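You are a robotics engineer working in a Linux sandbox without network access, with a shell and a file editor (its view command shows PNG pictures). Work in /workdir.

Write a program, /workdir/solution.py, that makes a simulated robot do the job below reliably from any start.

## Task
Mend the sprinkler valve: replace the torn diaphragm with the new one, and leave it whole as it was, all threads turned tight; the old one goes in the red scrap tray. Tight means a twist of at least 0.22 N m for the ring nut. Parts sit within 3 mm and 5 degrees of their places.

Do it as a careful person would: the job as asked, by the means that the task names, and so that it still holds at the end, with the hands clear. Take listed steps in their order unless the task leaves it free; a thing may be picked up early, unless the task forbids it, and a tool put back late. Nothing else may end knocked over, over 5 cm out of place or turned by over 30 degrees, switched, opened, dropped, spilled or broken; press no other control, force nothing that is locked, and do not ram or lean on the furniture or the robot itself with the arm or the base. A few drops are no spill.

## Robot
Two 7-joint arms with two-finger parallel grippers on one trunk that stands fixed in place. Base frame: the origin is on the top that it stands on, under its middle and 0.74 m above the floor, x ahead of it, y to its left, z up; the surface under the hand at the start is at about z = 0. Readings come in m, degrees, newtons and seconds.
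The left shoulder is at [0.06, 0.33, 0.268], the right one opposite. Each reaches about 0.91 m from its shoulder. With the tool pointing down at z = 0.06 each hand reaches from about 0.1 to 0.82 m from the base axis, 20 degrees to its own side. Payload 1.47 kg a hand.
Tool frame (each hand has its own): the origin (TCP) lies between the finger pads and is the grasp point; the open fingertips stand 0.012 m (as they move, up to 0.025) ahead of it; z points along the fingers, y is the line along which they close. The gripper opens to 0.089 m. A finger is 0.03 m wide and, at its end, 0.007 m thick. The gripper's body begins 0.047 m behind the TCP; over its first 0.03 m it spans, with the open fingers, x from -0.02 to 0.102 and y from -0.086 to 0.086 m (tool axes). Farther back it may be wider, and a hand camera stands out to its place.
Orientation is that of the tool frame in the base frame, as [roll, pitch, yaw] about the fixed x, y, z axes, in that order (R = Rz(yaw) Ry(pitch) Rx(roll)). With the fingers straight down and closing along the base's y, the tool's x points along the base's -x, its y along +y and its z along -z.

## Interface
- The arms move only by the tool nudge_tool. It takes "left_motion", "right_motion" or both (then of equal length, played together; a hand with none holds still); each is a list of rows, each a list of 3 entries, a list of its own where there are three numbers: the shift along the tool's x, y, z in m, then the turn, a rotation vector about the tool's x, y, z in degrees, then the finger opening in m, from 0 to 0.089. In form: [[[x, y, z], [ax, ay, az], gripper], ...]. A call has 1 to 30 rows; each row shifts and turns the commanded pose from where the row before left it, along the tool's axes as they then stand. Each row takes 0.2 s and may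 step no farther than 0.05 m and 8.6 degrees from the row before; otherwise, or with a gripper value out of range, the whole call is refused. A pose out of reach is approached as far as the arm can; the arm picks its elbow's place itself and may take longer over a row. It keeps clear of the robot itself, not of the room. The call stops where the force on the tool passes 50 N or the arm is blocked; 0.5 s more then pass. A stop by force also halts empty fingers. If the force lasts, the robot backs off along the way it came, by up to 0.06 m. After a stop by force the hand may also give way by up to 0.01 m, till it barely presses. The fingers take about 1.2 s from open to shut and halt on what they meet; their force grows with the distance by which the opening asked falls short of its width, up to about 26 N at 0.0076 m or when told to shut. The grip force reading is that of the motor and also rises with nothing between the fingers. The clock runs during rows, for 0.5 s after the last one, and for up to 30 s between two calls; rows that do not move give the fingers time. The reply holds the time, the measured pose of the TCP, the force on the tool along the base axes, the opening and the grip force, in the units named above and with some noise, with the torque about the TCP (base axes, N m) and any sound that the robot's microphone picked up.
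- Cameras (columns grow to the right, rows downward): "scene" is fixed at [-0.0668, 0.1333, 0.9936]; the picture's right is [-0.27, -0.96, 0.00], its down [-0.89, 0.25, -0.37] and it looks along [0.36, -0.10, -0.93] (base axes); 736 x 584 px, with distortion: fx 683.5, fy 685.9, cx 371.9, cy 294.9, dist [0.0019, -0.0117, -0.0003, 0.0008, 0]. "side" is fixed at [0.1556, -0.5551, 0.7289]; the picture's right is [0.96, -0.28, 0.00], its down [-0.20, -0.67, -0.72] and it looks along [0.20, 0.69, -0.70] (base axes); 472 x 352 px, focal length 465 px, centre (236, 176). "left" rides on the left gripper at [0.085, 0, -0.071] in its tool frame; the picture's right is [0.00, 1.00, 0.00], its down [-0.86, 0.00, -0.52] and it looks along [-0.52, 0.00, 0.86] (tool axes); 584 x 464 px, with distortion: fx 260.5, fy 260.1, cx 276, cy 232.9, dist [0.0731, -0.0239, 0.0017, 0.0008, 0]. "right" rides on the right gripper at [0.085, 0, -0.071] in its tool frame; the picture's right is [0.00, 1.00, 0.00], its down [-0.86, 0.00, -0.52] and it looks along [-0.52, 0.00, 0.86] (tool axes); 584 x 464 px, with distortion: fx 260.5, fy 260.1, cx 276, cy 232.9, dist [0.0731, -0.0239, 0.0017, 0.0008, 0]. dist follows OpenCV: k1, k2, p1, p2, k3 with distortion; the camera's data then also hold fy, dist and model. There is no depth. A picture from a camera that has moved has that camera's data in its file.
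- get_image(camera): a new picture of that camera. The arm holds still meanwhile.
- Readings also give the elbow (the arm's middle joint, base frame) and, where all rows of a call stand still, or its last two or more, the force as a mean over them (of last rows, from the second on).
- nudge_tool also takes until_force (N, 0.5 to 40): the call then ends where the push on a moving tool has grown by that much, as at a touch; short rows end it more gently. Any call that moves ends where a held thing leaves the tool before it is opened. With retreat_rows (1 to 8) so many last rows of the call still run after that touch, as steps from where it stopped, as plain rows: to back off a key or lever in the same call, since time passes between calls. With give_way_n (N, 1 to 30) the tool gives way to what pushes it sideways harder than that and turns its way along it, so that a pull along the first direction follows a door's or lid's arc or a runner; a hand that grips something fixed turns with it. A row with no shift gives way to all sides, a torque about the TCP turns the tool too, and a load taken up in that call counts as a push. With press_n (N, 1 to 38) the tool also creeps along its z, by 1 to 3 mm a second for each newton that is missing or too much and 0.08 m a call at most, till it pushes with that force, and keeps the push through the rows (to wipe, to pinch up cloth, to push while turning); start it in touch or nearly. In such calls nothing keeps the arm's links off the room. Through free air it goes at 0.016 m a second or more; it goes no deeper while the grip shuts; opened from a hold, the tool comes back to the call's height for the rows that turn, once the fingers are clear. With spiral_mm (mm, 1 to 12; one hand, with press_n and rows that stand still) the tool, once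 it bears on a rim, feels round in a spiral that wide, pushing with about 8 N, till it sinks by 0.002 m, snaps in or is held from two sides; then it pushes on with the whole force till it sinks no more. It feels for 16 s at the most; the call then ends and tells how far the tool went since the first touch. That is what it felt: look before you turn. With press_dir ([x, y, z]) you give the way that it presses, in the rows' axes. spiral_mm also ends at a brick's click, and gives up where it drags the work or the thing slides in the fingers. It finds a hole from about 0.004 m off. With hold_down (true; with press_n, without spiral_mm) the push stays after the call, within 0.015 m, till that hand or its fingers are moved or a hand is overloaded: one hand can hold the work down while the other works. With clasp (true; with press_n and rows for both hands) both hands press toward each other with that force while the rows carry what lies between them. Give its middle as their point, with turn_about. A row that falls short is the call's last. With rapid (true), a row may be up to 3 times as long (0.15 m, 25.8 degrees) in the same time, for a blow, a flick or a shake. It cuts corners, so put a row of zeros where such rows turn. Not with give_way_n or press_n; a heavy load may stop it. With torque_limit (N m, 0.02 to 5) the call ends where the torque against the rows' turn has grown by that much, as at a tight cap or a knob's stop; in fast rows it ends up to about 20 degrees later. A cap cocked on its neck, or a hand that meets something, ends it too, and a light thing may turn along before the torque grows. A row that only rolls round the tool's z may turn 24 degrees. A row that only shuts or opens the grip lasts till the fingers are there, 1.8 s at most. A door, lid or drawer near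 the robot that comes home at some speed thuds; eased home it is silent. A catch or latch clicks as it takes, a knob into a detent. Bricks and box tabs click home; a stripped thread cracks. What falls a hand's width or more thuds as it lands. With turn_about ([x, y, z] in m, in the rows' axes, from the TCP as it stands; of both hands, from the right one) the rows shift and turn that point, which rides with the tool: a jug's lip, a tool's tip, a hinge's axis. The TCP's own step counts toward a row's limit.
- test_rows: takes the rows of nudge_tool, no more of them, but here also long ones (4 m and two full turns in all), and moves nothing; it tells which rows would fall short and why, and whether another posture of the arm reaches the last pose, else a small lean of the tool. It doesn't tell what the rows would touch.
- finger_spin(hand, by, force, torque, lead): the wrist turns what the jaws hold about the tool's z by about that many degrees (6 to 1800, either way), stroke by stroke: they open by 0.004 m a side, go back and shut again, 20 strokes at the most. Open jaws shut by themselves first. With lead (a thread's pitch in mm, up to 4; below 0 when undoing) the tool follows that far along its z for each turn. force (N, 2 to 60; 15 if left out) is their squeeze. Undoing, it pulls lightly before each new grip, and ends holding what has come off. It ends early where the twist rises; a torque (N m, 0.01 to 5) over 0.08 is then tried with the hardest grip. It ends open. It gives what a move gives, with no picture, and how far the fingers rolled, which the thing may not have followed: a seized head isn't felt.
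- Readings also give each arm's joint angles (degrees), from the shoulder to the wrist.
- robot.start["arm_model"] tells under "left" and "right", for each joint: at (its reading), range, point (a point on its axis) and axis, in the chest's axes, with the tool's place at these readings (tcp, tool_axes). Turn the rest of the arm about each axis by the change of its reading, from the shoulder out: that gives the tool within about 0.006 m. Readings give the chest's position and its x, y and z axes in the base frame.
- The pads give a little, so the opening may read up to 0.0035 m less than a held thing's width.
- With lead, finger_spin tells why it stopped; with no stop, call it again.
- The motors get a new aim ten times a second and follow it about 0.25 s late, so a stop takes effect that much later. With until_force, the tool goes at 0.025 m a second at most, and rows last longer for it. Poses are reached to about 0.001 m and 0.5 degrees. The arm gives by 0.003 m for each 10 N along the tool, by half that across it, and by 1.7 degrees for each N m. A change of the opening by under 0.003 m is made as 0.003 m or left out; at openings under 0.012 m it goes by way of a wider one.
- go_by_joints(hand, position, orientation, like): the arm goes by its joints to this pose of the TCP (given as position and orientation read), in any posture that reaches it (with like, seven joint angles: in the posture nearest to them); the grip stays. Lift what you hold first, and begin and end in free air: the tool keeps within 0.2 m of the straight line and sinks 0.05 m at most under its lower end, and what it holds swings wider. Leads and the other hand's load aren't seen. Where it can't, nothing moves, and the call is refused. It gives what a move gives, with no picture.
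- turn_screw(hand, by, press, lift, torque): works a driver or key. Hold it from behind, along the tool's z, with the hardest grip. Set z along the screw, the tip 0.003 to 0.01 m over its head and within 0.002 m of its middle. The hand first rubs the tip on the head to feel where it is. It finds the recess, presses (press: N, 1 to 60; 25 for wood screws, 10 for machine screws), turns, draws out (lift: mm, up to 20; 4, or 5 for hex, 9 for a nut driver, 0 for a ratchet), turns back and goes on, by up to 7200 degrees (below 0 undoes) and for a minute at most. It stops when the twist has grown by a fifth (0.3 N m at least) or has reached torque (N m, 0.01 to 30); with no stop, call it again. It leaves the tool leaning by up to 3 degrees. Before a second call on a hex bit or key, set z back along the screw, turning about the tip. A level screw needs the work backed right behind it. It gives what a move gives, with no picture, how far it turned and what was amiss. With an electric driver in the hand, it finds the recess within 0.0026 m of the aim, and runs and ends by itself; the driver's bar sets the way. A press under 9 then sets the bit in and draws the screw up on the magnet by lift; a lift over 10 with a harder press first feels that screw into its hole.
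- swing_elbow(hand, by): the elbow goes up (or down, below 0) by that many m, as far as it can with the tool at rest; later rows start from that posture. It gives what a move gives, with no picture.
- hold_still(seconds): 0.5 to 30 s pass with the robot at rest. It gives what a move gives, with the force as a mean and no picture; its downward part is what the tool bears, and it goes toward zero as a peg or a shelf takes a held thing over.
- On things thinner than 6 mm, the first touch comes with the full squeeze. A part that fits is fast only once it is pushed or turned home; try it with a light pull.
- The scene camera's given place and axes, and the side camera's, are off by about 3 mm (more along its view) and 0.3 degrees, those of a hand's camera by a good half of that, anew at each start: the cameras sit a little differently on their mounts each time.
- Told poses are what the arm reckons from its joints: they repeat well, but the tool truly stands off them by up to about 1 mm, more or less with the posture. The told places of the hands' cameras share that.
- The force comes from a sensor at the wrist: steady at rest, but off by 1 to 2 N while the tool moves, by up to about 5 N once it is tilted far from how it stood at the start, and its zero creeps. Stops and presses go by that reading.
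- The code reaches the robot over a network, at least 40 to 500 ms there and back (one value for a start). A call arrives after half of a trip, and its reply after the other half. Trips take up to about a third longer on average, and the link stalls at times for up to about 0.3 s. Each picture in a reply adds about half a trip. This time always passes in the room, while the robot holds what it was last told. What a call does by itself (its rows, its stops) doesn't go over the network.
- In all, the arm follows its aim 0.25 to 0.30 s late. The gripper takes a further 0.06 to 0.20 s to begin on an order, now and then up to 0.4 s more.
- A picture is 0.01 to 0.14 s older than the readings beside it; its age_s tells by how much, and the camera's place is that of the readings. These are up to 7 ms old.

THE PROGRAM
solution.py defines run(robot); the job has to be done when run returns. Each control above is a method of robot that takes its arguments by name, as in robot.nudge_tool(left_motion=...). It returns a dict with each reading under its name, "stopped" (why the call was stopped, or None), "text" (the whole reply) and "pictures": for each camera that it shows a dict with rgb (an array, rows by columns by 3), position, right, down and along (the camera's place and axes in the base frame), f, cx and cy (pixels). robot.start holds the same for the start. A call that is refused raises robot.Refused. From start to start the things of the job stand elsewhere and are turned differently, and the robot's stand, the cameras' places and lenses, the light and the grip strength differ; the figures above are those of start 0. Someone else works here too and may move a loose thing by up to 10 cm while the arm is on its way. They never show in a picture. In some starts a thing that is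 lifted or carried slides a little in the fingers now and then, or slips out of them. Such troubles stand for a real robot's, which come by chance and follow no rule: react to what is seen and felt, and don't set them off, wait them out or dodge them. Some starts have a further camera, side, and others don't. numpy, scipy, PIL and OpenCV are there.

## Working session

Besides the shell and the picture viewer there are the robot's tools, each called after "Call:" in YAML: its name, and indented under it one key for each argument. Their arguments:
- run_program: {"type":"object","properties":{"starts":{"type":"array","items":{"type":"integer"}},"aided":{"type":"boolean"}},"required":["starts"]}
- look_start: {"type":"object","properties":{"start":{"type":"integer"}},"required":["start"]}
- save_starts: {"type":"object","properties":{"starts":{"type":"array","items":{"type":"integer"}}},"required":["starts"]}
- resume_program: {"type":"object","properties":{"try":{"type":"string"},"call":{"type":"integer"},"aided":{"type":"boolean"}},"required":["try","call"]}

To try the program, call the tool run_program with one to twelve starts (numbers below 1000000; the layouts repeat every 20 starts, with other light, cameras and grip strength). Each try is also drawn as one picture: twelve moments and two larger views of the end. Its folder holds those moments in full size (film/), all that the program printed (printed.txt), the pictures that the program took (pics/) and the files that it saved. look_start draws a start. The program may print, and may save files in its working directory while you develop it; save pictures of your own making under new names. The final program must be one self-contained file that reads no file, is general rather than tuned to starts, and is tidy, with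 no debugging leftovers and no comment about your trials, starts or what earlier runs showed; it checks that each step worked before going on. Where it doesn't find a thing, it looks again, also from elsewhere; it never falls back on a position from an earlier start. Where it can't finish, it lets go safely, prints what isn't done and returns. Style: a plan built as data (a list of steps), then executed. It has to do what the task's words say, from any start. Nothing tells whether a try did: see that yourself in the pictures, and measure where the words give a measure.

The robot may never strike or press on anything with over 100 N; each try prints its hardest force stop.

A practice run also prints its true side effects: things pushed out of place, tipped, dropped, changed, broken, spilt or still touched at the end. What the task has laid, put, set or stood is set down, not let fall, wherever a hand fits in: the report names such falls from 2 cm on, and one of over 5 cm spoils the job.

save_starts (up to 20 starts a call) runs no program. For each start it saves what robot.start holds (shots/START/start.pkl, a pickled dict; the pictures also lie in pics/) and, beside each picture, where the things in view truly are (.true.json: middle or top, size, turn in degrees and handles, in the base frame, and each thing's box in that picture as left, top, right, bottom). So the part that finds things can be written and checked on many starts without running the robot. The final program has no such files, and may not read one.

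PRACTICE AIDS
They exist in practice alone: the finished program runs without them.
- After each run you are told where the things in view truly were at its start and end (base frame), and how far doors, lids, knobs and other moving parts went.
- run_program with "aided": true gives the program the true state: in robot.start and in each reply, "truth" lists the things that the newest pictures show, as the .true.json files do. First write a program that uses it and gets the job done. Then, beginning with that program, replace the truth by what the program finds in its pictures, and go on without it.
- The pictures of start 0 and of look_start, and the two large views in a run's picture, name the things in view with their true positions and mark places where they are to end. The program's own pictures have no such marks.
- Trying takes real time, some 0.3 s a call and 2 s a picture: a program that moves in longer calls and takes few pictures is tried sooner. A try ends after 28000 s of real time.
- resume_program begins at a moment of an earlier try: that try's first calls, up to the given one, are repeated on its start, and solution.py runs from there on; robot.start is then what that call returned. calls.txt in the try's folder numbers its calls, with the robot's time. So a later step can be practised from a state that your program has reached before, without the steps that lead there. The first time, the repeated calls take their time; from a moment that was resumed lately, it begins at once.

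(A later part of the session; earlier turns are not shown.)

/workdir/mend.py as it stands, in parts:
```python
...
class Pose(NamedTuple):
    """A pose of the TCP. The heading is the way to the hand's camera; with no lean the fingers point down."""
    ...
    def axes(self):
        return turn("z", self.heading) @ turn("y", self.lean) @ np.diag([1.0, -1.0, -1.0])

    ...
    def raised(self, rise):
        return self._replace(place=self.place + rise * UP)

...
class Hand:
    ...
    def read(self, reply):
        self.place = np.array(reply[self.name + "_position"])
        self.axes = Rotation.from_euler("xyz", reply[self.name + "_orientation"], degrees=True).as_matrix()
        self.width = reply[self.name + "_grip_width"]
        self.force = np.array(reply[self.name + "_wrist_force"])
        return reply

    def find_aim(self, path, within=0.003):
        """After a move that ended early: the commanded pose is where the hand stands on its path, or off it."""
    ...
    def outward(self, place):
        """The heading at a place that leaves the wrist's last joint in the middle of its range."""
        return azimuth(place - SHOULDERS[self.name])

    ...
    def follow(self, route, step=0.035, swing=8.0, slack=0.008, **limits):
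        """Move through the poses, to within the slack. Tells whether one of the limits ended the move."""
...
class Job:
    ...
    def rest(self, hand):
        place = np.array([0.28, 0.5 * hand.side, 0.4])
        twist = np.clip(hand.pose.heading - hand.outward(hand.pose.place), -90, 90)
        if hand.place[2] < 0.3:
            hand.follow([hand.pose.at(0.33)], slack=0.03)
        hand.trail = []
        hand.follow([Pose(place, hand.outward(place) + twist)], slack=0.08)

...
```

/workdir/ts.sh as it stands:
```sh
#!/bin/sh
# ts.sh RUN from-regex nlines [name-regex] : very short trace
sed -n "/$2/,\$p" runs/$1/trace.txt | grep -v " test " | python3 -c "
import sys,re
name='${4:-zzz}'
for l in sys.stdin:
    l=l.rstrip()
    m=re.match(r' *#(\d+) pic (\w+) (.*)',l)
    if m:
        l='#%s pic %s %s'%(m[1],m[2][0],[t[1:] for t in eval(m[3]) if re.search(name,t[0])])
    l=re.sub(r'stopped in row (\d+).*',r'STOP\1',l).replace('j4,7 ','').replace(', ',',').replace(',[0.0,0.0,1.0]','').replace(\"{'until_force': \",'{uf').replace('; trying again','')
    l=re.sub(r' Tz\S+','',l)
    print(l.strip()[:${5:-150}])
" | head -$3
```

Call:
run_program:
  starts: [5,0,2,13,14,15,16,18]
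  aided: true

```text
start 5: the program ran to its end; ended at 625 s after 342 calls; force stops 0; side effects: none; picture: runs/023_start5/film.png
truly, at the start (base frame, m): new diaphragm middle [0.184, -0.094, 0.014], turned 170.0 degrees; valve bonnet middle [0.38, 0.12, 0.107], turned -90.0 degrees; ring nut middle [0.38, 0.12, 0.082], turned -90.0 degrees; red scrap tray top [0.4, -0.074, 0.004], turned 8.0 degrees; leaflet middle [0.604, 0.171, 0.133], turned -85.0 degrees; red scrap tray middle [0.4, -0.074, 0.013], turned 8.0 degrees
truly, at the end (base frame, m): new diaphragm middle [0.38, 0.12, 0.084], turned 167.0 degrees; valve bonnet middle [0.38, 0.12, 0.107], turned 99.0 degrees; ring nut middle [0.38, 0.12, 0.082], turned 65.0 degrees; torn diaphragm middle [0.399, -0.074, 0.018], turned -90.0 degrees; red scrap tray top [0.4, -0.074, 0.004], turned 8.0 degrees; leaflet middle [0.604, 0.171, 0.133], turned -85.0 degrees; red scrap tray middle [0.4, -0.074, 0.013], turned 8.0 degrees
DROP ('insert', 'new diaphragm') at [0.2187, -0.0258, 0.0673]
DROP ('insert', 'new diaphragm') at [0.2187, -0.0258, 0.0672]
insert new diaphragm: it slipped out of the fingers; trying again
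insert new diaphragm: it has to be taken anew, straight and by the main hand; trying again
DROP ('insert', 'spring') at [0.2939, 0.1071, 0.0644]
DROP ('insert', 'spring') at [0.2939, 0.1071, 0.0644]
insert spring: it slipped out of the fingers; trying again
insert spring: it has to be taken anew, straight and by the main hand; trying again
insert spring: it has to be taken anew, straight and by the main hand; trying again
DROP ('insert', 'bonnet') at [0.3216, 0.1907, 0.1179]
DROP ('insert', 'bonnet') at [0.3216, 0.1907, 0.1178]
insert bonnet: it slipped out of the fingers; trying again
insert bonnet: it has to be taken anew, straight and by the main hand; trying again
DROP ('screw_on', 'ring nut') at [0.2763, 0.0705, 0.0554]
DROP ('screw_on', 'ring nut') at [0.2764, 0.0705, 0.0553]
screw on ring nut: it slipped out of the fingers; trying again
screw on ring nut: it has to be taken anew, straight and by the main hand; trying again
The valve is mended and tight, and the torn diaphragm is in the scrap tray.

start 0: the program ran to its end; ended at 602 s after 311 calls; force stops 0; side effects: none; picture: runs/023_start0/film.png
truly, at the start (base frame, m): new diaphragm middle [0.185, -0.134, 0.014], turned 113.0 degrees; valve bonnet middle [0.33, 0.12, 0.107], turned -90.0 degrees; ring nut middle [0.33, 0.12, 0.082], turned -90.0 degrees; red scrap tray top [0.201, 0.051, 0.004], turned 56.0 degrees; leaflet middle [0.555, 0.246, 0.133], turned -80.0 degrees; red scrap tray middle [0.201, 0.051, 0.013], turned 56.0 degrees
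truly, at the end (base frame, m): new diaphragm middle [0.33, 0.12, 0.084], turned 106.0 degrees; valve bonnet middle [0.329, 0.12, 0.107], turned -93.0 degrees; ring nut middle [0.33, 0.12, 0.082], turned 146.0 degrees; torn diaphragm middle [0.201, 0.051, 0.018], turned -91.0 degrees; red scrap tray top [0.201, 0.051, 0.004], turned 56.0 degrees; red scrap tray middle [0.201, 0.051, 0.013], turned 56.0 degrees; leaflet middle [0.556, 0.246, 0.133], turned -80.0 degrees
DROP ('scrap', 'torn diaphragm') at [0.3309, 0.1199, 0.141]
DROP ('scrap', 'torn diaphragm') at [0.3308, 0.1199, 0.141]
scrap torn diaphragm: it slipped out of the fingers; trying again
DROP ('insert', 'new diaphragm') at [0.2489, -0.0227, 0.0833]
DROP ('insert', 'new diaphragm') at [0.2488, -0.0227, 0.0832]
insert new diaphragm: it slipped out of the fingers; trying again
insert new diaphragm: it has to be taken anew, straight and by the main hand; trying again
DROP ('screw_on', 'ring nut') at [0.3906, 0.1195, 0.1771]
DROP ('screw_on', 'ring nut') at [0.3906, 0.1195, 0.177]
screw on ring nut: it slipped out of the fingers; trying again
screw on ring nut: it has to be taken anew, straight and by the main hand; trying again
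screw on ring nut: it has to be taken anew, straight and by the main hand; trying again
screw on ring nut: it has to be taken anew, straight and by the main hand; trying again
screw on ring nut: it has to be taken anew, straight and by the main hand; trying again
The valve is mended and tight, and the torn diaphragm is in the scrap tray.

start 2: the program ran to its end; ended at 447 s after 326 calls; force stops 0; side effects: none; picture: runs/023_start2/film.png
truly, at the start (base frame, m): new diaphragm middle [0.188, -0.1, 0.014], turned 41.0 degrees; valve bonnet middle [0.38, 0.12, 0.107], turned -90.0 degrees; ring nut middle [0.38, 0.12, 0.082], turned -90.0 degrees; red scrap tray top [0.325, -0.149, 0.004], turned -165.0 degrees; leaflet middle [0.624, 0.082, 0.133], turned -106.0 degrees; red scrap tray middle [0.325, -0.149, 0.013], turned -165.0 degrees
truly, at the end (base frame, m): new diaphragm middle [0.381, 0.12, 0.084], turned 67.0 degrees; valve spring middle [0.381, 0.119, 0.087], turned -112.0 degrees; valve bonnet middle [0.381, 0.344, 0.032], turned -86.0 degrees; ring nut middle [0.209, 0.031, 0.01], turned -65.0 degrees; torn diaphragm middle [0.325, -0.149, 0.018], turned -90.0 degrees; red scrap tray top [0.325, -0.149, 0.004], turned -165.0 degrees; leaflet middle [0.624, 0.082, 0.133], turned -106.0 degrees
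DROP ('insert', 'new diaphragm') at [0.2668, 0.0623, 0.0678]
DROP ('insert', 'new diaphragm') at [0.2668, 0.0623, 0.0677]
insert new diaphragm: it slipped out of the fingers; trying again
insert new diaphragm: it has to be taken anew, straight and by the main hand; trying again
insert new diaphragm: it has to be taken anew, straight and by the main hand; trying again
insert new diaphragm: it has to be taken anew, straight and by the main hand; trying again
DROP ('insert', 'spring') at [0.4666, 0.2344, 0.0637]
DROP ('insert', 'spring') at [0.4665, 0.2344, 0.0636]
insert spring: it slipped out of the fingers; trying again
insert spring: it has to be taken anew, straight and by the main hand; trying again
insert spring: it has to be taken anew, straight and by the main hand; trying again
insert bonnet: the hand cannot get over the valve; trying again
insert bonnet: the hand cannot get over the valve; trying again
insert bonnet: the hand cannot get over the valve; trying again
insert bonnet: the hand cannot get over the valve; trying again
insert bonnet: the hand cannot get over the valve; trying again
insert bonnet: the hand cannot get over the valve; trying again
insert bonnet: the hand cannot get over the valve; trying again
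insert bonnet: the hand cannot get over the valve; trying again
insert bonnet: the hand cannot get over the valve; trying again
insert bonnet: the hand cannot get over the valve; trying again
insert bonnet: the hand cannot get over the valve; trying again
insert bonnet: the hand cannot get over the valve; trying again
insert bonnet: the hand cannot get over the valve; trying again
insert bonnet: the hand cannot get over the valve; trying again
insert bonnet: the hand cannot get over the valve; trying again
insert bonnet: the hand cannot get over the valve; trying again
clear hand: the arm did not get where it was sent; trying again
Stopped at 'insert bonnet': the hand cannot get over the valve.
Not done: insert bonnet, screw on ring nut, withdraw.

start 13: the program ran to its end; ended at 606 s after 329 calls; force stops 0; side effects: none; picture: runs/023_start13/film.png
truly, at the start (base frame, m): new diaphragm middle [0.212, -0.009, 0.014], turned 147.0 degrees; valve bonnet middle [0.38, 0.12, 0.107], turned -90.0 degrees; ring nut middle [0.38, 0.12, 0.082], turned -90.0 degrees; red scrap tray top [0.282, -0.142, 0.004], turned -131.0 degrees; red scrap tray middle [0.282, -0.142, 0.013], turned -131.0 degrees; leaflet middle [0.607, 0.096, 0.133], turned -106.0 degrees
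truly, at the end (base frame, m): new diaphragm middle [0.38, 0.12, 0.084], turned 161.0 degrees; valve bonnet middle [0.38, 0.119, 0.107], turned -90.0 degrees; ring nut middle [0.38, 0.12, 0.082], turned -19.0 degrees; torn diaphragm middle [0.28, -0.144, 0.018], turned -99.0 degrees; red scrap tray top [0.282, -0.142, 0.004], turned -131.0 degrees; leaflet middle [0.607, 0.096, 0.133], turned -106.0 degrees; red scrap tray middle [0.282, -0.142, 0.013], turned -131.0 degrees
DROP ('set_aside', 'ring nut') at [0.3797, 0.1702, 0.1824]
DROP ('set_aside', 'ring nut') at [0.3796, 0.1702, 0.1823]
set aside ring nut: it slipped out of the fingers; trying again
DROP ('scrap', 'torn diaphragm') at [0.3554, 0.12, 0.1403]
DROP ('scrap', 'torn diaphragm') at [0.3554, 0.12, 0.1402]
scrap torn diaphragm: it slipped out of the fingers; trying again
DROP ('insert', 'new diaphragm') at [0.3795, 0.12, 0.1409]
DROP ('insert', 'new diaphragm') at [0.3795, 0.12, 0.141]
insert new diaphragm: it slipped out of the fingers; trying again
DROP ('insert', 'spring') at [0.3293, 0.1105, 0.129]
DROP ('insert', 'spring') at [0.3293, 0.1105, 0.129]
insert spring: it slipped out of the fingers; trying again
insert spring: it has to be taken anew, straight and by the main hand; trying again
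DROP ('screw_on', 'ring nut') at [0.4656, 0.3756, 0.0682]
DROP ('screw_on', 'ring nut') at [0.4656, 0.3756, 0.0682]
screw on ring nut: it slipped out of the fingers; trying again
screw on ring nut: it has to be taken anew, straight and by the main hand; trying again
screw on ring nut: it has to be taken anew, straight and by the main hand; trying again
The valve is mended and tight, and the torn diaphragm is in the scrap tray.

start 14: the program ran to its end; ended at 181 s after 91 calls; force stops 0; side effects: none; picture: runs/023_start14/film.png
truly, at the start (base frame, m): new diaphragm middle [0.289, -0.11, 0.014], turned -34.0 degrees; valve bonnet middle [0.33, 0.12, 0.107], turned -90.0 degrees; ring nut middle [0.33, 0.12, 0.082], turned -90.0 degrees; red scrap tray top [0.39, -0.15, 0.004], turned -90.0 degrees; red scrap tray middle [0.39, -0.15, 0.013], turned -90.0 degrees; leaflet middle [0.541, 0.233, 0.133], turned -91.0 degrees
truly, at the end (base frame, m): new diaphragm middle [0.289, -0.11, 0.014], turned -34.0 degrees; valve spring middle [0.33, 0.12, 0.087], turned -90.0 degrees; valve bonnet middle [-0.09, 0.136, 0.016], turned 92.0 degrees; ring nut middle [0.201, -0.045, 0.01], turned -64.0 degrees; torn diaphragm middle [0.33, 0.12, 0.084], turned -90.0 degrees; red scrap tray top [0.39, -0.15, 0.004], turned -90.0 degrees
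DROP ('set_aside', 'bonnet') at [0.2808, 0.1206, 0.1596]
DROP ('set_aside', 'bonnet') at [0.2808, 0.1206, 0.1595]
set aside bonnet: it slipped out of the fingers; trying again
Stopped at 'set aside bonnet': it is nowhere to be seen.
Not done: set aside bonnet, set aside spring, scrap torn diaphragm, insert new diaphragm, insert spring, insert bonnet, screw on ring nut, withdraw.

start 15: the program ran to its end; ended at 693 s after 375 calls; force stops 0; side effects: none; picture: runs/023_start15/film.png
truly, at the start (base frame, m): new diaphragm middle [0.147, 0.031, 0.014], turned 69.0 degrees; valve bonnet middle [0.23, 0.07, 0.107], turned -90.0 degrees; ring nut middle [0.23, 0.07, 0.082], turned -90.0 degrees; red scrap tray top [0.186, -0.182, 0.004], turned -153.0 degrees; leaflet middle [0.472, -0.028, 0.133], turned -100.0 degrees; red scrap tray middle [0.186, -0.182, 0.013], turned -153.0 degrees
truly, at the end (base frame, m): new diaphragm middle [0.23, 0.07, 0.084], turned 73.0 degrees; valve bonnet middle [0.23, 0.07, 0.107], turned 52.0 degrees; ring nut middle [0.23, 0.07, 0.082], turned 72.0 degrees; torn diaphragm middle [0.185, -0.18, 0.018], turned -90.0 degrees; red scrap tray top [0.186, -0.183, 0.004], turned -153.0 degrees; leaflet middle [0.472, -0.028, 0.133], turned -100.0 degrees; red scrap tray middle [0.186, -0.183, 0.013], turned -153.0 degrees
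DROP ('set_aside', 'bonnet') at [0.278, 0.0698, 0.1592]
DROP ('set_aside', 'bonnet') at [0.278, 0.0698, 0.1591]
set aside bonnet: it slipped out of the fingers; trying again
DROP ('set_aside', 'spring') at [0.2298, 0.0704, 0.151]
DROP ('set_aside', 'spring') at [0.2298, 0.0704, 0.1509]
set aside spring: it slipped out of the fingers; trying again
DROP ('insert', 'new diaphragm') at [0.1467, 0.0314, 0.0681]
DROP ('insert', 'new diaphragm') at [0.1467, 0.0314, 0.068]
insert new diaphragm: it slipped out of the fingers; trying again
insert new diaphragm: it has to be taken anew, straight and by the main hand; trying again
insert spring: it is not where it was; trying again
DROP ('insert', 'spring') at [0.3131, 0.1051, 0.0645]
DROP ('insert', 'spring') at [0.3131, 0.1052, 0.0644]
insert spring: it slipped out of the fingers; trying again
insert spring: it has to be taken anew, straight and by the main hand; trying again
insert spring: it has to be taken anew, straight and by the main hand; trying again
insert spring: it has to be taken anew, straight and by the main hand; trying again
insert bonnet: it has to be taken anew, straight and by the main hand; trying again
insert bonnet: it has to be taken anew, straight and by the main hand; trying again
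DROP ('screw_on', 'ring nut') at [0.3089, 0.0764, 0.1277]
DROP ('screw_on', 'ring nut') at [0.3089, 0.0764, 0.1276]
screw on ring nut: it slipped out of the fingers; trying again
screw on ring nut: it has to be taken anew, straight and by the main hand; trying again
The valve is mended and tight, and the torn diaphragm is in the scrap tray.

start 16: the program ran to its end; ended at 580 s after 298 calls; force stops 0; side effects: none; picture: runs/023_start16/film.png
truly, at the start (base frame, m): new diaphragm middle [0.128, -0.024, 0.014], turned 162.0 degrees; valve bonnet middle [0.33, 0.12, 0.107], turned -90.0 degrees; ring nut middle [0.33, 0.12, 0.082], turned -90.0 degrees; red scrap tray top [0.279, -0.174, 0.004], turned 150.0 degrees; leaflet middle [0.575, 0.032, 0.133], turned -93.0 degrees; red scrap tray middle [0.279, -0.174, 0.013], turned 150.0 degrees
truly, at the end (base frame, m): new diaphragm middle [0.33, 0.12, 0.084], turned 173.0 degrees; valve bonnet middle [0.33, 0.12, 0.107], turned -110.0 degrees; ring nut middle [0.33, 0.12, 0.082], turned 110.0 degrees; torn diaphragm middle [0.277, -0.174, 0.018], turned -90.0 degrees; red scrap tray top [0.279, -0.175, 0.004], turned 150.0 degrees; leaflet middle [0.575, 0.032, 0.133], turned -93.0 degrees; red scrap tray middle [0.279, -0.175, 0.013], turned 150.0 degrees
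DROP ('set_aside', 'ring nut') at [0.3766, 0.279, 0.1019]
DROP ('set_aside', 'ring nut') at [0.3766, 0.279, 0.1019]
set aside ring nut: it slipped out of the fingers; trying again
DROP ('set_aside', 'bonnet') at [0.2179, -0.0357, 0.0937]
DROP ('set_aside', 'bonnet') at [0.2179, -0.0357, 0.0937]
set aside bonnet: it slipped out of the fingers; trying again
DROP ('insert', 'new diaphragm') at [0.33, 0.1201, 0.1413]
DROP ('insert', 'new diaphragm') at [0.33, 0.1201, 0.1413]
insert new diaphragm: it slipped out of the fingers; trying again
DROP ('screw_on', 'ring nut') at [0.3787, 0.1198, 0.1797]
DROP ('screw_on', 'ring nut') at [0.3788, 0.1198, 0.1796]
screw on ring nut: it slipped out of the fingers; trying again
screw on ring nut: it has to be taken anew, straight and by the main hand; trying again
screw on ring nut: it has to be taken anew, straight and by the main hand; trying again
screw on ring nut: it has to be taken anew, straight and by the main hand; trying again
The valve is mended and tight, and the torn diaphragm is in the scrap tray.

start 18: the program ran to its end; ended at 623 s after 351 calls; force stops 0; side effects: none; picture: runs/023_start18/film.png
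truly, at the start (base frame, m): new diaphragm middle [0.316, 0.018, 0.014], turned 141.0 degrees; valve bonnet middle [0.23, 0.07, 0.107], turned -90.0 degrees; ring nut middle [0.23, 0.07, 0.082], turned -90.0 degrees; red scrap tray top [0.29, -0.2, 0.004], turned -90.0 degrees; red scrap tray middle [0.29, -0.2, 0.013], turned -90.0 degrees; leaflet middle [0.494, 0.038, 0.133], turned -80.0 degrees
truly, at the end (base frame, m): new diaphragm middle [0.23, 0.07, 0.084], turned -150.0 degrees; valve bonnet middle [0.23, 0.071, 0.107], turned -90.0 degrees; ring nut middle [0.23, 0.07, 0.082], turned 57.0 degrees; torn diaphragm middle [0.296, -0.197, 0.018], turned -95.0 degrees; red scrap tray top [0.29, -0.2, 0.004], turned -90.0 degrees; leaflet middle [0.494, 0.038, 0.133], turned -80.0 degrees; red scrap tray middle [0.29, -0.2, 0.013], turned -90.0 degrees
DROP ('set_aside', 'spring') at [0.3265, 0.011, 0.0804]
DROP ('set_aside', 'spring') at [0.3264, 0.011, 0.0804]
set aside spring: it slipped out of the fingers; trying again
DROP ('scrap', 'torn diaphragm') at [0.2963, -0.1977, 0.113]
DROP ('scrap', 'torn diaphragm') at [0.2964, -0.1977, 0.1129]
scrap torn diaphragm: it slipped out of the fingers; trying again
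insert new diaphragm: it is not where it was; trying again
DROP ('insert', 'new diaphragm') at [0.2296, 0.0701, 0.14]
DROP ('insert', 'new diaphragm') at [0.2296, 0.0701, 0.1399]
insert new diaphragm: it slipped out of the fingers; trying again
insert new diaphragm: it has to be taken anew, straight and by the main hand; trying again
DROP ('insert', 'spring') at [0.3197, 0.0467, 0.0648]
DROP ('insert', 'spring') at [0.3197, 0.0467, 0.0648]
insert spring: it slipped out of the fingers; trying again
insert spring: it slipped out of the fingers; trying again
insert spring: it has to be taken anew, straight and by the main hand; trying again
insert spring: it is not where it was; trying again
insert spring: it is not where it was; trying again
insert spring: it is not where it was; trying again
insert spring: it has to be taken anew, straight and by the main hand; trying again
insert spring: it has to be taken anew, straight and by the main hand; trying again
DROP ('screw_on', 'ring nut') at [0.151, -0.0649, 0.079]
DROP ('screw_on', 'ring nut') at [0.151, -0.0649, 0.0789]
screw on ring nut: it slipped out of the fingers; trying again
screw on ring nut: it has to be taken anew, straight and by the main hand; trying again
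The valve is mended and tight, and the torn diaphragm is in the scrap tray.
```

```bash
cd /workdir; sed -n "/STEP ('insert', 'bonnet')/,\$p" runs/023_start2/trace.txt | cut -c1-230 | head -40; grep centre_on_valve runs/023_start2/trace.txt; tail -22 runs/023_start2/trace.txt | cut -c1-230
```

```text
STEP ('insert', 'bonnet') call 238 t 402.2
      #240 t408 l 22r  p[0.3799, 0.3435, 0.1132] w0.0422 F[0.3, 0.3, -0.2] Tz0.00 j4,7 [134, 176]  
    approach ('left', [0.3797, 0.3437, 0.063], 64, 62, 0)
      #241 pic left [('iaphragm', [0.381, 0.12, 0.084], 0), ('e bonnet', [0.38, 0.344, 0.032], 0), ('ring nut', [0.209, 0.031, 0.01], 0)]
    search green [('0.89', [0.379, 0.344, 0.0], [0.0, 0.0, 1.0])]
    spot ('bonnet', True, [0.3792, 0.3437, 0.0])
      #242 t411 l 14r {'until_force': 5} p[0.3796, 0.3441, 0.063] w0.0422 F[0.3, 0.4, 0.0] Tz0.00 j4,7 [137, 172]  
      #243 pic left [('iaphragm', [0.381, 0.12, 0.084], 0), ('e bonnet', [0.38, 0.344, 0.032], 0), ('ring nut', [0.209, 0.031, 0.01], 0)]
    fit Q0.92 [0.3798, 0.3435, 0.0] shift [0.6, -0.2, 0.0]
      #245 t413 l 6r {'torque_limit': 1.0} p[0.3795, 0.343, 0.0626] w0.0422 F[0.3, 0.2, -0.3] Tz0.01 j4,7 [135, 92]  
      #246 t414 l 1r  p[0.3796, 0.3432, 0.0627] w0.0237 F[0.6, 0.2, -0.2] Tz0.00 j4,7 [135, 92]  
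      #247 t416 l 1r  p[0.3795, 0.3432, 0.0626] w0.0414 F[0.3, 0.1, -0.3] Tz0.01 j4,7 [135, 92]  
      #248 t417 l 6r {'torque_limit': 1.0} p[0.3795, 0.3439, 0.0637] w0.0414 F[0.3, 0.0, -0.3] Tz0.00 j4,7 [137, 172]  
      #249 t419 l 1r  p[0.3794, 0.3439, 0.0636] w0.0237 F[0.6, 0.3, -0.2] Tz0.01 j4,7 [137, 172]  
      #250 t420 l 3r {'until_force': 40} p[0.3791, 0.3443, 0.0784] w0.0237 F[0.4, 0.1, -1.1] Tz-0.01 j4,7 [136, 173]  
      #251 test left hand would fall short: row 4, 5, 6, 7, 8, 9, 10, 11, 12, 13, 14 (row 4: joint 6, 7 at its end (1 is at the shoulder); short by 0.017 m and 0.0 degrees; another postu
      #252 test left hand would fall short: row 4, 5, 6, 7, 8, 9, 10, 11, 12, 13, 14 (row 4: joint 6, 7 at its end (1 is at the shoulder); short by 0.017 m and 0.0 degrees; another postu
      #253 test left hand would fall short: row 3, 4, 5, 6, 7, 8, 9, 10, 11 (row 3: joint 6, 7 at its end (1 is at the shoulder); short by 0.009 m and 0.0 degrees; another posture of the
      #254 test left hand would fall short: row 3, 4, 5, 6, 7, 8, 9, 10, 11 (row 3: joint 6, 7 at its end (1 is at the shoulder); short by 0.009 m and 0.0 degrees; another posture of the
    approach None
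insert bonnet: the hand cannot get over the valve; trying again
      #255 test left hand would fall short: row 4, 5, 6, 7, 8, 9, 10, 11, 12, 13, 14 (row 4: joint 6, 7 at its end (1 is at the shoulder); short by 0.017 m and 0.0 degrees; another postu
      #256 test left hand would fall short: row 4, 5, 6, 7, 8, 9, 10, 11, 12, 13, 14 (row 4: joint 6, 7 at its end (1 is at the shoulder); short by 0.017 m and 0.0 degrees; another postu
      #257 test left hand would fall short: row 3, 4, 5, 6, 7, 8, 9, 10, 11 (row 3: joint 6, 7 at its end (1 is at the shoulder); short by 0.009 m and 0.0 degrees; another posture of the
      #258 test left hand would fall short: row 3, 4, 5, 6, 7, 8, 9, 10, 11 (row 3: joint 6, 7 at its end (1 is at the shoulder); short by 0.009 m and 0.0 degrees; another posture of the
    approach None
insert bonnet: the hand cannot get over the valve; trying again
      #259 test left hand would fall short: row 4, 5, 6, 7, 8, 9, 10, 11, 12, 13, 14 (row 4: joint 6, 7 at its end (1 is at the shoulder); short by 0.017 m and 0.0 degrees; another postu
      #260 test left hand would fall short: row 4, 5, 6, 7, 8, 9, 10, 11, 12, 13, 14 (row 4: joint 6, 7 at its end (1 is at the shoulder); short by 0.017 m and 0.0 degrees; another postu
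      #261 test left hand would fall short: row 3, 4, 5, 6, 7, 8, 9, 10, 11 (row 3: joint 6, 7 at its end (1 is at the shoulder); short by 0.009 m and 0.0 degrees; another posture of the
      #262 test left hand would fall short: row 3, 4, 5, 6, 7, 8, 9, 10, 11 (row 3: joint 6, 7 at its end (1 is at the shoulder); short by 0.009 m and 0.0 degrees; another posture of the
    approach None
insert bonnet: the hand cannot get over the valve; trying again
      #263 test left hand would fall short: row 4, 5, 6, 7, 8, 9, 10, 11, 12, 13, 14 (row 4: joint 6, 7 at its end (1 is at the shoulder); short by 0.017 m and 0.0 degrees; another postu
      #264 test left hand would fall short: row 4, 5, 6, 7, 8, 9, 10, 11, 12, 13, 14 (row 4: joint 6, 7 at its end (1 is at the shoulder); short by 0.017 m and 0.0 degrees; another postu
      #265 test left hand would fall short: row 3, 4, 5, 6, 7, 8, 9, 10, 11 (row 3: joint 6, 7 at its end (1 is at the shoulder); short by 0.009 m and 0.0 degrees; another posture of the
      #266 test left hand would fall short: row 3, 4, 5, 6, 7, 8, 9, 10, 11 (row 3: joint 6, 7 at its end (1 is at the shoulder); short by 0.009 m and 0.0 degrees; another posture of the
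    approach None
insert bonnet: the hand cannot get over the valve; trying again
      #267 test left hand would fall short: row 4, 5, 6, 7, 8, 9, 10, 11, 12, 13, 14 (row 4: joint 6, 7 at its end (1 is at the shoulder); short by 0.017 m and 0.0 degrees; another postu
STEP ('centre_on_valve', None) call 3 t 9.2
    centre_on_valve ('left', [0.3801, 0.1199, 0.0], 'cam', [0.8, -0.0, 0.0], [-145.0, 79.0])
    approach None
insert bonnet: the hand cannot get over the valve; trying again
STEP ('empty_hand',) call 314 t 419.8
      #316 t426 l 5r  p[0.3798, 0.3438, 0.0925] w0.0237 F[0.2, 0.2, -1.1] Tz0.01 j4,7 [136, 174]  
    approach ('left', [0.3801, 0.3443, 0.0638], 64, 61, 0.0)
      #317 t429 l 26r {'until_force': 4} p[0.3806, 0.3437, 0.0634] w0.0237 F[0.2, -0.3, 0.1] Tz0.01 j4,7 [137, 172] stopped in row 13 (left hand): the force on the tool changed by as much as  
    lower ('gap -0.4', 'xy err', [0.5, -0.6], 'foot', [-0.3, -0.0, 63.6])
      #318 t430 l 1r  p[0.3805, 0.3437, 0.0634] w0.0414 F[0.2, 0.0, -0.2] Tz0.01 j4,7 [137, 172]  
      #319 t431 l 3r  p[0.38, 0.3441, 0.109] w0.0414 F[0.3, 0.1, 0.0] Tz0.00 j4,7 [134, 175]  
      #320 pic left [('iaphragm', [0.381, 0.12, 0.084], 0), ('e bonnet', [0.381, 0.344, 0.032], 0), ('ring nut', [0.209, 0.031, 0.01], 0)]
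    search green [('0.90', [0.379, 0.343, 0.0], [0.0, 0.0, 1.0])]
    spot ('bonnet', True, [0.3795, 0.3434, 0.0])
STEP ('clear_hand',) call 320 t 431.3
      #321 t433 l 1r  p[0.38, 0.3443, 0.1087] w0.0570 F[0.2, 0.3, -0.4] Tz0.01 j4,7 [134, 175]  
      #322 t434 l 6r  p[0.3793, 0.3454, 0.2359] w0.0570 F[0.3, 0.2, -0.3] Tz0.00 j4,7 [124, 175]  
clear hand: the arm did not get where it was sent; trying again
      #323 t441 l 30r {'until_force': 6} p[0.3788, 0.3452, 0.0933] w0.0570 F[0.2, 0.2, -0.1] Tz0.00 j4,7 [137, 170]  
      #324 t444 l 14r {'until_force': 6} p[0.3791, 0.3199, 0.1048] w0.0570 F[0.1, 0.2, -0.2] Tz0.00 j4,7 [136, 160]  
      #325 t445 l 1r  p[0.3792, 0.32, 0.1047] w0.0718 F[0.2, 0.5, -0.2] Tz-0.01 j4,7 [136, 160]  
      #326 t447 l 6r  p[0.3793, 0.3201, 0.3004] w0.0718 F[0.3, 0.2, -0.4] Tz0.00 j4,7 [112, 174]  
Stopped at 'insert bonnet': the hand cannot get over the valve.
Not done: insert bonnet, screw on ring nut, withdraw.
```

```bash
cd /workdir && sh ts.sh 023_start2 "STEP ('insert', 'new diaphragm')" 400 2>/dev/null | grep -v "pic\|search\|spot\|fit\|lower" | cut -c1-110 | head -150 | awk '/approach/ || /STEP/ || /DROP/ || /[0-9][0-9]r/'
```

```text
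STEP ('insert','new diaphragm') call 90 t 179.9
#92 t183 l 10r  p[0.1835,-0.0972,0.089] w0.0259 F[0.4,0.2,0.0] [132,145]
approach ('left',[0.1841,-0.0972,0.0389],64,138,0)
#94 t186 l 15r {uf5} p[0.1874,-0.0993,0.0391] w0.0259 F[0.4,0.1,-0.3] [133,151]
DROP ('insert','new diaphragm') at [0.2668,0.0623,0.0678]
DROP ('insert','new diaphragm') at [0.2668,0.0623,0.0677]
#111 t206 l 10r  p[0.2669,0.0624,0.2399] w0.0888 F[-0.1,-0.1,-0.5] [140,105]
approach ('left',[0.2669,0.0625,0.24],64,116,0.0)
#114 t213 l 26r  p[0.2707,0.0797,0.0861] w0.0581 F[0.1,0.3,-0.2] [157,-57]
approach ('left',[0.2703,0.0793,0.0267],-106,-56,0)
#116 t218 l 16r {uf5} p[0.2704,0.0777,0.0262] w0.0581 F[0.0,0.1,-0.1] [158,-56]
approach ('left',[0.2724,-0.0393,0.0271],-91,-31,0.0)
#124 t226 l 26r {uf4} p[0.2725,-0.0391,0.0269] w0.0326 F[-0.1,0.6,0.1] [138,-28] STOP13
approach ('left',[0.2716,-0.0386,0.0267],-92,-32,0)
#131 t235 l 16r {uf5} p[0.2714,-0.0379,0.0275] w0.0585 F[0.2,0.2,-0.2] [138,-28]
approach ('left',[0.1975,-0.0712,0.0281],-107,-36,0.0)
#138 t244 l 26r {uf4} p[0.1983,-0.0715,0.0278] w0.0326 F[0.0,0.4,0.4] [138,-30] STOP14
#143 t250 l 12r  p[0.2006,-0.0622,0.089] w0.0585 F[0.3,0.3,-0.2] [155,-151]
approach ('left',[0.2005,-0.0619,0.0289],-106,-36,-55.0)
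#145 t254 l 17r {uf5} p[0.2003,-0.0616,0.0282] w0.0585 F[0.0,0.1,-0.2] [151,-165]
#152 t265 l 29r  p[0.1605,-0.1462,0.0565] w0.0329 F[0.0,0.1,-0.2] [80,12]
approach ('left',[0.1601,-0.1463,0.0285],-91,-13,35.0)
#153 t269 l 26r {uf4} p[0.1599,-0.1465,0.0292] w0.0329 F[0.1,0.6,0.7] [79,17] STOP13
approach ('left',[0.1592,-0.1409,0.0389],-91,-13,0)
#160 t278 l 14r {uf5} p[0.1591,-0.1417,0.0392] w0.0255 F[0.1,0.1,-0.5] [121,28]
#170 t292 l 21r  p[0.3806,0.1196,0.1414] w0.0085 F[-0.1,0.1,-0.1] [138,-14]
approach ('left',[0.38,0.1195,0.109],-91,-58,0.0)
#171 t295 l 17r {uf4} p[0.3803,0.1195,0.1086] w0.0085 F[0.3,0.3,0.4] [140,-13] STOP15
STEP ('insert','spring') call 173 t 297.6
#175 t303 l 24r  p[0.468,0.3113,0.088] w0.0318 F[-0.2,0.1,-0.3] [138,97]
approach ('left',[0.4679,0.3111,0.0353],64,67,0)
#177 t307 l 15r {uf5} p[0.4683,0.3102,0.0349] w0.0318 F[0.1,0.1,-0.3] [138,102]
DROP ('insert','spring') at [0.4666,0.2344,0.0637]
DROP ('insert','spring') at [0.4665,0.2344,0.0636]
#194 t326 l 10r  p[0.4662,0.2343,0.2398] w0.0888 F[0.3,0.2,-0.5] [124,102]
approach ('left',[0.4667,0.2347,0.24],64,77,0.0)
#197 t330 l 13r  p[0.4481,0.2837,0.0909] w0.0396 F[0.1,0.2,-0.3] [151,132]
approach ('left',[0.4485,0.2837,0.0314],114,121,20)
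#199 t335 l 16r {uf5} p[0.4484,0.2863,0.0317] w0.0396 F[0.3,0.1,-0.2] [151,130]
approach ('left',[0.4804,0.3841,0.0321],129,122,20.0)
#205 t344 l 26r {uf4} p[0.4812,0.3844,0.0317] w0.0159 F[0.2,0.2,0.0] [145,132] STOP14
#210 t354 l 30r  p[0.4788,0.3851,0.0911] w0.0396 F[0.1,0.4,-0.4] [150,79]
#211 t358 l 17r  p[0.4789,0.3859,0.0902] w0.0396 F[0.3,0.7,-0.8] [124,52]
approach ('left',[0.4791,0.3854,0.0295],-48,-56,-55.0)
#213 t362 l 17r {uf5} p[0.4791,0.3824,0.0291] w0.0396 F[0.3,0.4,-0.7] [122,45]
#217 t370 l 19r  p[0.4856,0.3635,0.0581] w0.0159 F[0.1,0.0,-0.1] [90,108]
approach ('left',[0.4849,0.3635,0.0291],-78,-83,35)
#218 t373 l 26r {uf4} p[0.4849,0.3637,0.029] w0.0159 F[0.2,0.0,0.4] [91,92] STOP14
approach ('left',[0.4804,0.3829,0.0353],-78,-85,0)
#225 t382 l 15r {uf5} p[0.4806,0.3821,0.0345] w0.0318 F[0.4,0.3,-0.2] [106,59]
#235 t396 l 21r  p[0.3803,0.1194,0.1501] w0.0155 F[0.3,0.3,-0.6] [111,106]
approach ('left',[0.3801,0.1197,0.1098],-78,-45,0.0)
#236 t400 l 18r {uf4} p[0.3807,0.1195,0.1089] w0.0155 F[0.2,0.4,-0.1] [114,102] STOP17
STEP ('insert','bonnet') call 238 t 402.2
#240 t408 l 22r  p[0.3799,0.3435,0.1132] w0.0422 F[0.3,0.3,-0.2] [134,176]
approach ('left',[0.3797,0.3437,0.063],64,62,0)
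#242 t411 l 14r {uf5} p[0.3796,0.3441,0.063] w0.0422 F[0.3,0.4,0.0] [137,172]
approach None
approach None
approach None
approach None
approach None
approach None
approach None
```

View /workdir/runs/023_start2/film.png

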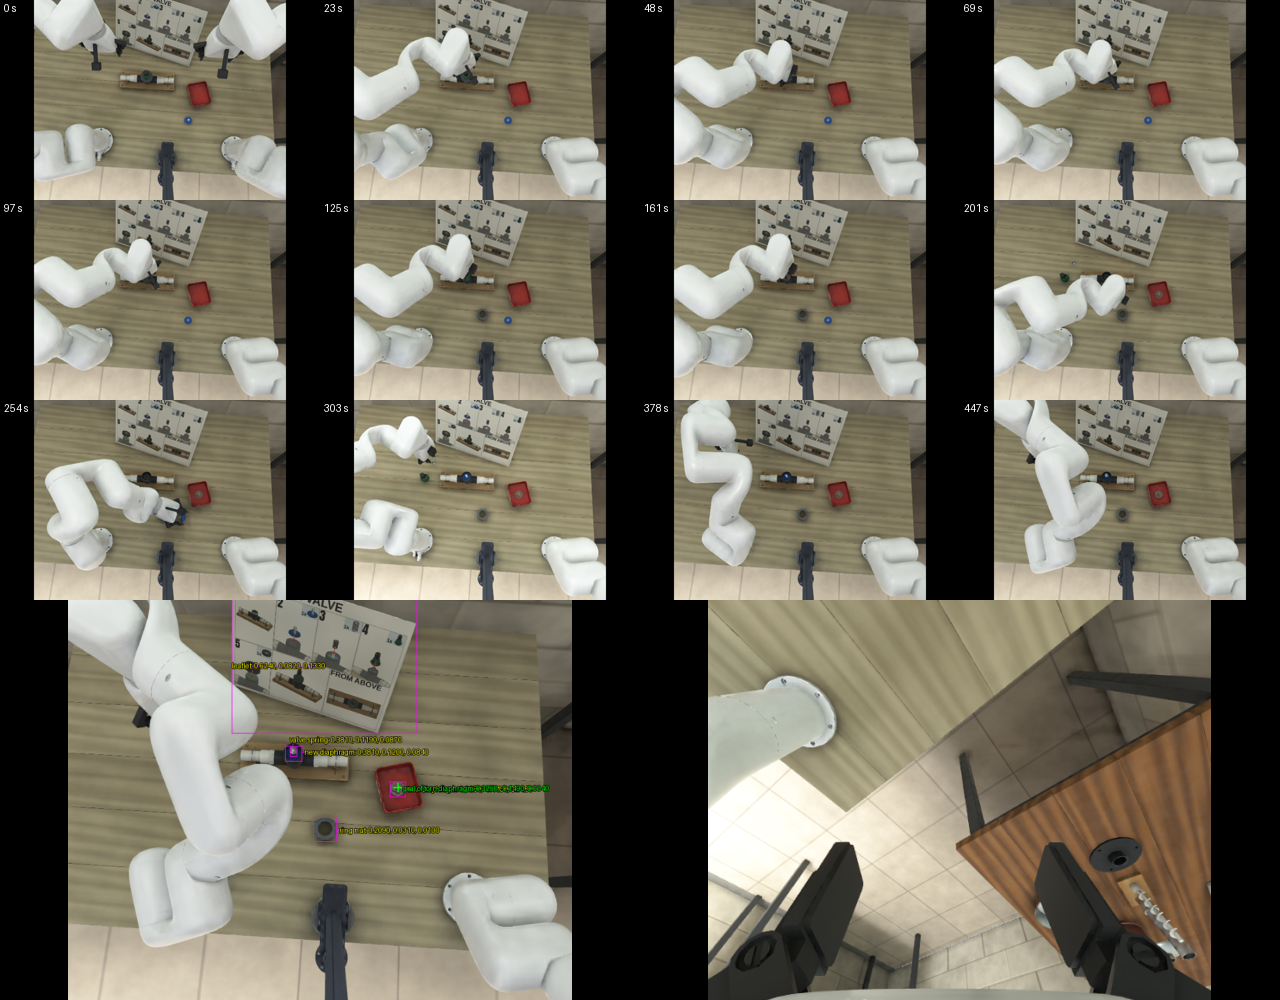

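```bash
cd /workdir && sed -n '216,226p' runs/023_start2/calls.txt | cut -c1-150; grep -n "#21[6-9]\|#22[0-4]" runs/023_start2/trace.txt | cut -c1-200; head -8 runs/023_start2/trace.txt | cut -c1-200
cat > tmp/x.py <<'E'

def run(robot):
    job = Job(robot)
    hand = job.hands[0]
    print('start', robot.start['left_joint angles'], robot.start['left_elbow'], robot.start['left_position'], robot.start['left_orientation'])
    print('right', robot.start['right_joint angles'], robot.start['right_elbow'], robot.start['right_position'])
    print([ (j['range']) for j in robot.start['arm_model']['left']['joints']] if 'arm_model' in robot.start and 'joints' in robot.start['arm_model']['left'] else str(robot.start.get('arm_model'))[:600])
    hand.pose = Pose(hand.place, -78, 35); hand.find_aim([hand.pose])
    def show(tag):
        r = robot.hold_still(seconds=0.5); print(tag, r['left_position'], r['left_orientation'], r['left_joint angles'], r['left_elbow'])
    try:
        job.rest(hand)
    except Exception as e: print('rest', e)
    show('rest')
    r = robot.swing_elbow(hand='left', by=0.3); print(r['text'][-300:])
    show('swing')
E
cat mend.py tmp/x.py > solution.py
```

```text
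216 365.1 s test_rows
217 369.5 s nudge_tool
218 372.9 s nudge_tool
219 374.2 s nudge_tool
220 375.4 s nudge_tool
221 375.5 s get_image
222 376.0 s test_rows
223 378.4 s nudge_tool
224 378.4 s get_image
225 382.2 s nudge_tool
226 382.3 s get_image
282:      #217 t370 l 19r  p[0.4856, 0.3635, 0.0581] w0.0159 F[0.1, 0.0, -0.1] Tz0.00 j4,7 [90, 108]  
284:      #218 t373 l 26r {'until_force': 4} p[0.4849, 0.3637, 0.029] w0.0159 F[0.2, 0.0, 0.4] Tz0.01 j4,7 [91, 92] stopped in row 14 (left hand): the force on the tool changed by as much as  
286:      #219 t374 l 1r  p[0.4849, 0.3637, 0.0289] w0.0400 F[0.2, -0.1, 0.1] Tz0.01 j4,7 [91, 92]  
287:      #220 t375 l 3r  p[0.4849, 0.3632, 0.0743] w0.0400 F[0.1, 0.2, -0.5] Tz0.00 j4,7 [92, 90]  
288:      #221 pic left [('iaphragm', [0.38, 0.12, 0.084], 0), ('e spring', [0.482, 0.383, 0.013], 0), ('e bonnet', [0.38, 0.344, 0.032], 0), ('ring nut', [0.209, 0.031, 0.01], 0)]
292:      #223 t378 l 9r  p[0.4804, 0.383, 0.0881] w0.0318 F[0.1, 0.2, -0.3] Tz0.00 j4,7 [104, 61]  
294:      #224 pic left [('iaphragm', [0.38, 0.12, 0.084], 0), ('e spring', [0.482, 0.383, 0.013], 0), ('e bonnet', [0.38, 0.344, 0.032], 0), ('ring nut', [0.209, 0.031, 0.01], 0)]
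STEP ('survey', None) call 0 t 0
    search green [('0.72', [0.377, 0.124, 0.0], [0.0, 0.0, 1.0])]
    spot ('valve', True, [0.3769, 0.124, 0.0])
    search red [('1.08', [0.322, -0.147, 0.0], [0.0, 0.0, 1.0]), ('1.08', [0.322, -0.147, 0.0], [0.0, 0.0, 1.0]), ('1.08', [0.322, -0.147, 0.0], [0.0, 0.0, 1.0])]
    spot ('tray', True, [0.3223, -0.1474, 0.0])
    search blue [('1.13', [0.184, -0.097, 0.0], [0.0, 0.0, 1.0])]
    spot ('new diaphragm', True, [0.1841, -0.0972, 0.0])
      #1 t5 l 16r  p[0.2793, 0.5001, 0.3992] w0.0888 F[0.2, 0.2, -0.2] Tz-0.01 j4,7 [119, -59]  
```

Call:
resume_program:
  try: "023_start2"
  call: 221

```text
start 2: the program ran to its end; ended at 383 s after 5 calls; force stops 0; side effects: none; picture: runs/024_start2/film.png
truly, at the start (base frame, m): new diaphragm middle [0.188, -0.1, 0.014], turned 41.0 degrees; valve bonnet middle [0.38, 0.12, 0.107], turned -90.0 degrees; ring nut middle [0.38, 0.12, 0.082], turned -90.0 degrees; red scrap tray top [0.325, -0.149, 0.004], turned -165.0 degrees; leaflet middle [0.624, 0.082, 0.133], turned -106.0 degrees; red scrap tray middle [0.325, -0.149, 0.013], turned -165.0 degrees
truly, at the end (base frame, m): new diaphragm middle [0.38, 0.12, 0.084], turned 67.0 degrees; valve spring middle [0.482, 0.383, 0.013], turned -113.0 degrees; valve bonnet middle [0.38, 0.344, 0.032], turned -86.0 degrees; ring nut middle [0.209, 0.031, 0.01], turned -65.0 degrees; torn diaphragm middle [0.325, -0.149, 0.018], turned -90.0 degrees; red scrap tray top [0.325, -0.149, 0.004], turned -165.0 degrees
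start [52.1, 64.4, -65.8, 91.8, -155.2, -62.2, 90.1] [0.2659, 0.143, 0.375] [0.485, 0.3632, 0.0744] [180.0, 34.8, -78.0]
right [11.0, -44.5, -27.1, 119.7, -19.1, 100.8, -64.9] [-0.104, -0.3859, 0.51] [0.2789, -0.4998, 0.3996]
{'left': {'at': [75.25, -43.39, -42.69, 125.74, -27.79, 89.12, -138.12], 'range': [[-175.0, 175.0], [-116.0, 118.0], [-175.0, 175.0], [-3.0, 181.0], [-175.0, 175.0], [-95.0, 178.0], [-175.0, 175.0]], 'point': [[0.06, 0.33, 0.0], [0.06, 0.33, 0.0], [0.0087, 0.5247, 0.2129], [0.0503, 0.5066, 0.2395], [0.3302, 0.3044, 0.303], [0.3302, 0.3044, 0.303], [0.3869, 0.2536, 0.2061]], 'axis': [[0.0, 0.0, -1.0], [0.967, 0.2547, 0.0], [0.175, -0.6643, -0.7267], [0.5853, 0.6637, -0.4658], [-0.7448, 0.6671, 0.0146], [0.6672, 0.7449, 0.0003], [-0.0008, 0.0003, 1.0]], 'slides': [False, False, False, False, Fal
rest [0.28, 0.4997, 0.4002] [180.0, -0.1, -44.7] [65.1, 19.6, -124.1, 98.0, -163.8, -93.1, 75.5] [0.129, 0.284, 0.5539]
, 0.3]
right_torque: [-0.01, 0.03, 0.01]
right_grip_width: 0.0888
right_gripper_force: 0.1
right_joint angles: [11.0, -44.5, -27.1, 119.7, -19.1, 100.8, -64.9]
right_elbow: [-0.104, -0.3859, 0.51]
chest position: [-0.0, -0.0001, 0.2682]
chest axes: [[1.0, 0.0, 0.0], [0.0, 1.0, 0.0], [0.0, 0.0, 1.0]]
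swing [0.2801, 0.4996, 0.4002] [180.0, -0.1, -44.7] [75.7, 15.0, -128.7, 97.6, -168.2, -91.9, 81.7] [0.1111, 0.297, 0.5599]
```

```bash
cd /workdir && cat > tmp/x.py <<'E'

def run(robot):
    job = Job(robot)
    hand = job.hands[0]
    hand.pose = Pose(hand.place, -78, 35); hand.find_aim([hand.pose])
    def show(tag):
        r = robot.hold_still(seconds=0.5); print(tag, r['left_position'], r['left_orientation'], r['left_joint angles'], r['left_elbow'])
    try:
        job.rest(hand)
    except Exception as e: print('rest', e)
    show('rest')
    like = robot.start['arm_model']['left']['at'][:6] + [hand.pose.heading - hand.outward(hand.place)]
    r = robot.go_by_joints(hand='left', position=hand.pose.place.tolist(), orientation=Rotation.from_matrix(hand.pose.axes()).as_euler('xyz', degrees=True).tolist(), like=like)
    print(r['text'][:200], r['stopped'])
    show('joints')
    hand.read(r); hand.find_aim([hand.pose])
    hand.follow([hand.pose.raised(-0.1)])
    show('after')
E
cat mend.py tmp/x.py > solution.py
```

```text
(no output)
```

Call:
resume_program:
  try: "023_start2"
  call: 221

```text
start 2: the program crashed; ended at 381 s after 4 calls; force stops 0; side effects: none; picture: runs/025_start2/film.png
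truly, at the start (base frame, m): new diaphragm middle [0.188, -0.1, 0.014], turned 41.0 degrees; valve bonnet middle [0.38, 0.12, 0.107], turned -90.0 degrees; ring nut middle [0.38, 0.12, 0.082], turned -90.0 degrees; red scrap tray top [0.325, -0.149, 0.004], turned -165.0 degrees; leaflet middle [0.624, 0.082, 0.133], turned -106.0 degrees; red scrap tray middle [0.325, -0.149, 0.013], turned -165.0 degrees
truly, at the end (base frame, m): new diaphragm middle [0.38, 0.12, 0.084], turned 67.0 degrees; valve spring middle [0.482, 0.383, 0.013], turned -113.0 degrees; valve bonnet middle [0.38, 0.344, 0.032], turned -86.0 degrees; ring nut middle [0.209, 0.031, 0.01], turned -65.0 degrees; torn diaphragm middle [0.325, -0.149, 0.018], turned -90.0 degrees; red scrap tray top [0.325, -0.149, 0.004], turned -165.0 degrees
rest [0.2802, 0.4996, 0.3998] [-179.8, 0.0, -44.8] [65.2, 19.8, -124.3, 98.2, -163.7, -93.0, 75.4] [0.129, 0.2839, 0.5541]
Traceback (most recent call last):
  File "solution.py", line 1232, in run
    r = robot.go_by_joints(hand='left', position=hand.pose.place.tolist(), orientation=Rotation.from_matrix(hand.pose.axes()).as_euler('xyz', degrees=True).tolist(), like=like)
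Refused: it found no way there; nothing moved
```

```bash
cd /workdir && cat > tmp/x.py <<'E'

def run(robot):
    job = Job(robot)
    hand = job.hands[0]
    hand.pose = Pose(hand.place, -78, 35); hand.find_aim([hand.pose])
    def show(tag):
        r = robot.hold_still(seconds=0.5); print(tag, r['left_position'], r['left_orientation'], r['left_joint angles'], r['left_elbow'])
        return r
    job.rest(hand)
    show('rest')
    def attempt(pose, like):
        try:
            r = robot.go_by_joints(hand='left', position=pose.place.tolist(), orientation=Rotation.from_matrix(pose.axes()).as_euler('xyz', degrees=True).tolist(), like=like)
        except robot.Refused as e:
            print('refused', pose, e); return False
        print('ok', pose, r['stopped'], r['clock'])
        hand.read(r); hand.find_aim([pose]); return show('joints')['left_joint angles'][5] > 0
    at = robot.start['arm_model']['left']['at']
    p = hand.pose
    out = hand.outward(p.place)
    for lean in (-40, -60, -80, -95):
        q = Pose(np.array([0.38, 0.57, 0.42]), out, lean)
        try: hand.follow([q], slack=0.05)
        except Exception as e: print(e)
        r = show('leaned %d' % lean)
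        j = r['left_joint angles']
        if j[5] > 0: print('unflipped by rows'); break
        if attempt(q, j[:4] + [j[4] + 180 * (1 if j[4] < 0 else -1), -j[5], j[6] + 180 * (1 if j[6] < 0 else -1)]): break
    job.rest(hand)
    show('after')
E
cat mend.py tmp/x.py > solution.py
```

```text
(no output)
```

Call:
resume_program:
  try: "023_start2"
  call: 221

```text
start 2: the program ran to its end; ended at 395 s after 9 calls; force stops 0; side effects: none; picture: runs/026_start2/film.png
truly, at the start (base frame, m): new diaphragm middle [0.188, -0.1, 0.014], turned 41.0 degrees; valve bonnet middle [0.38, 0.12, 0.107], turned -90.0 degrees; ring nut middle [0.38, 0.12, 0.082], turned -90.0 degrees; red scrap tray top [0.325, -0.149, 0.004], turned -165.0 degrees; leaflet middle [0.624, 0.082, 0.133], turned -106.0 degrees; red scrap tray middle [0.325, -0.149, 0.013], turned -165.0 degrees
truly, at the end (base frame, m): new diaphragm middle [0.38, 0.12, 0.084], turned 67.0 degrees; valve spring middle [0.482, 0.383, 0.013], turned -113.0 degrees; valve bonnet middle [0.38, 0.344, 0.032], turned -86.0 degrees; ring nut middle [0.209, 0.031, 0.01], turned -65.0 degrees; torn diaphragm middle [0.325, -0.149, 0.018], turned -90.0 degrees; red scrap tray top [0.325, -0.149, 0.004], turned -165.0 degrees
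rest [0.2801, 0.4999, 0.4003] [179.8, -0.1, -44.6] [65.1, 19.2, -123.8, 97.8, -164.1, -93.2, 76.1] [0.129, 0.286, 0.5539]
leaned -40 [0.3799, 0.5695, 0.4199] [-179.8, -40.1, 37.7] [55.1, 40.2, -136.4, 110.8, -123.8, -71.7, 131.3] [0.1809, 0.2191, 0.516]
ok Pose(place=array([0.38, 0.57, 0.42]), heading=37.72771775836563, lean=-40) None 391.3
joints [0.38, 0.5698, 0.4197] [-179.8, -39.8, 37.9] [72.2, 66.5, -143.8, 133.9, 61.2, 75.4, -43.6] [0.1668, 0.0999, 0.4239]
after [0.2801, 0.5002, 0.3999] [-179.9, -0.1, 38.4] [69.7, 55.1, -145.1, 117.9, 29.8, 108.9, -39.6] [0.163, 0.1381, 0.4711]
```

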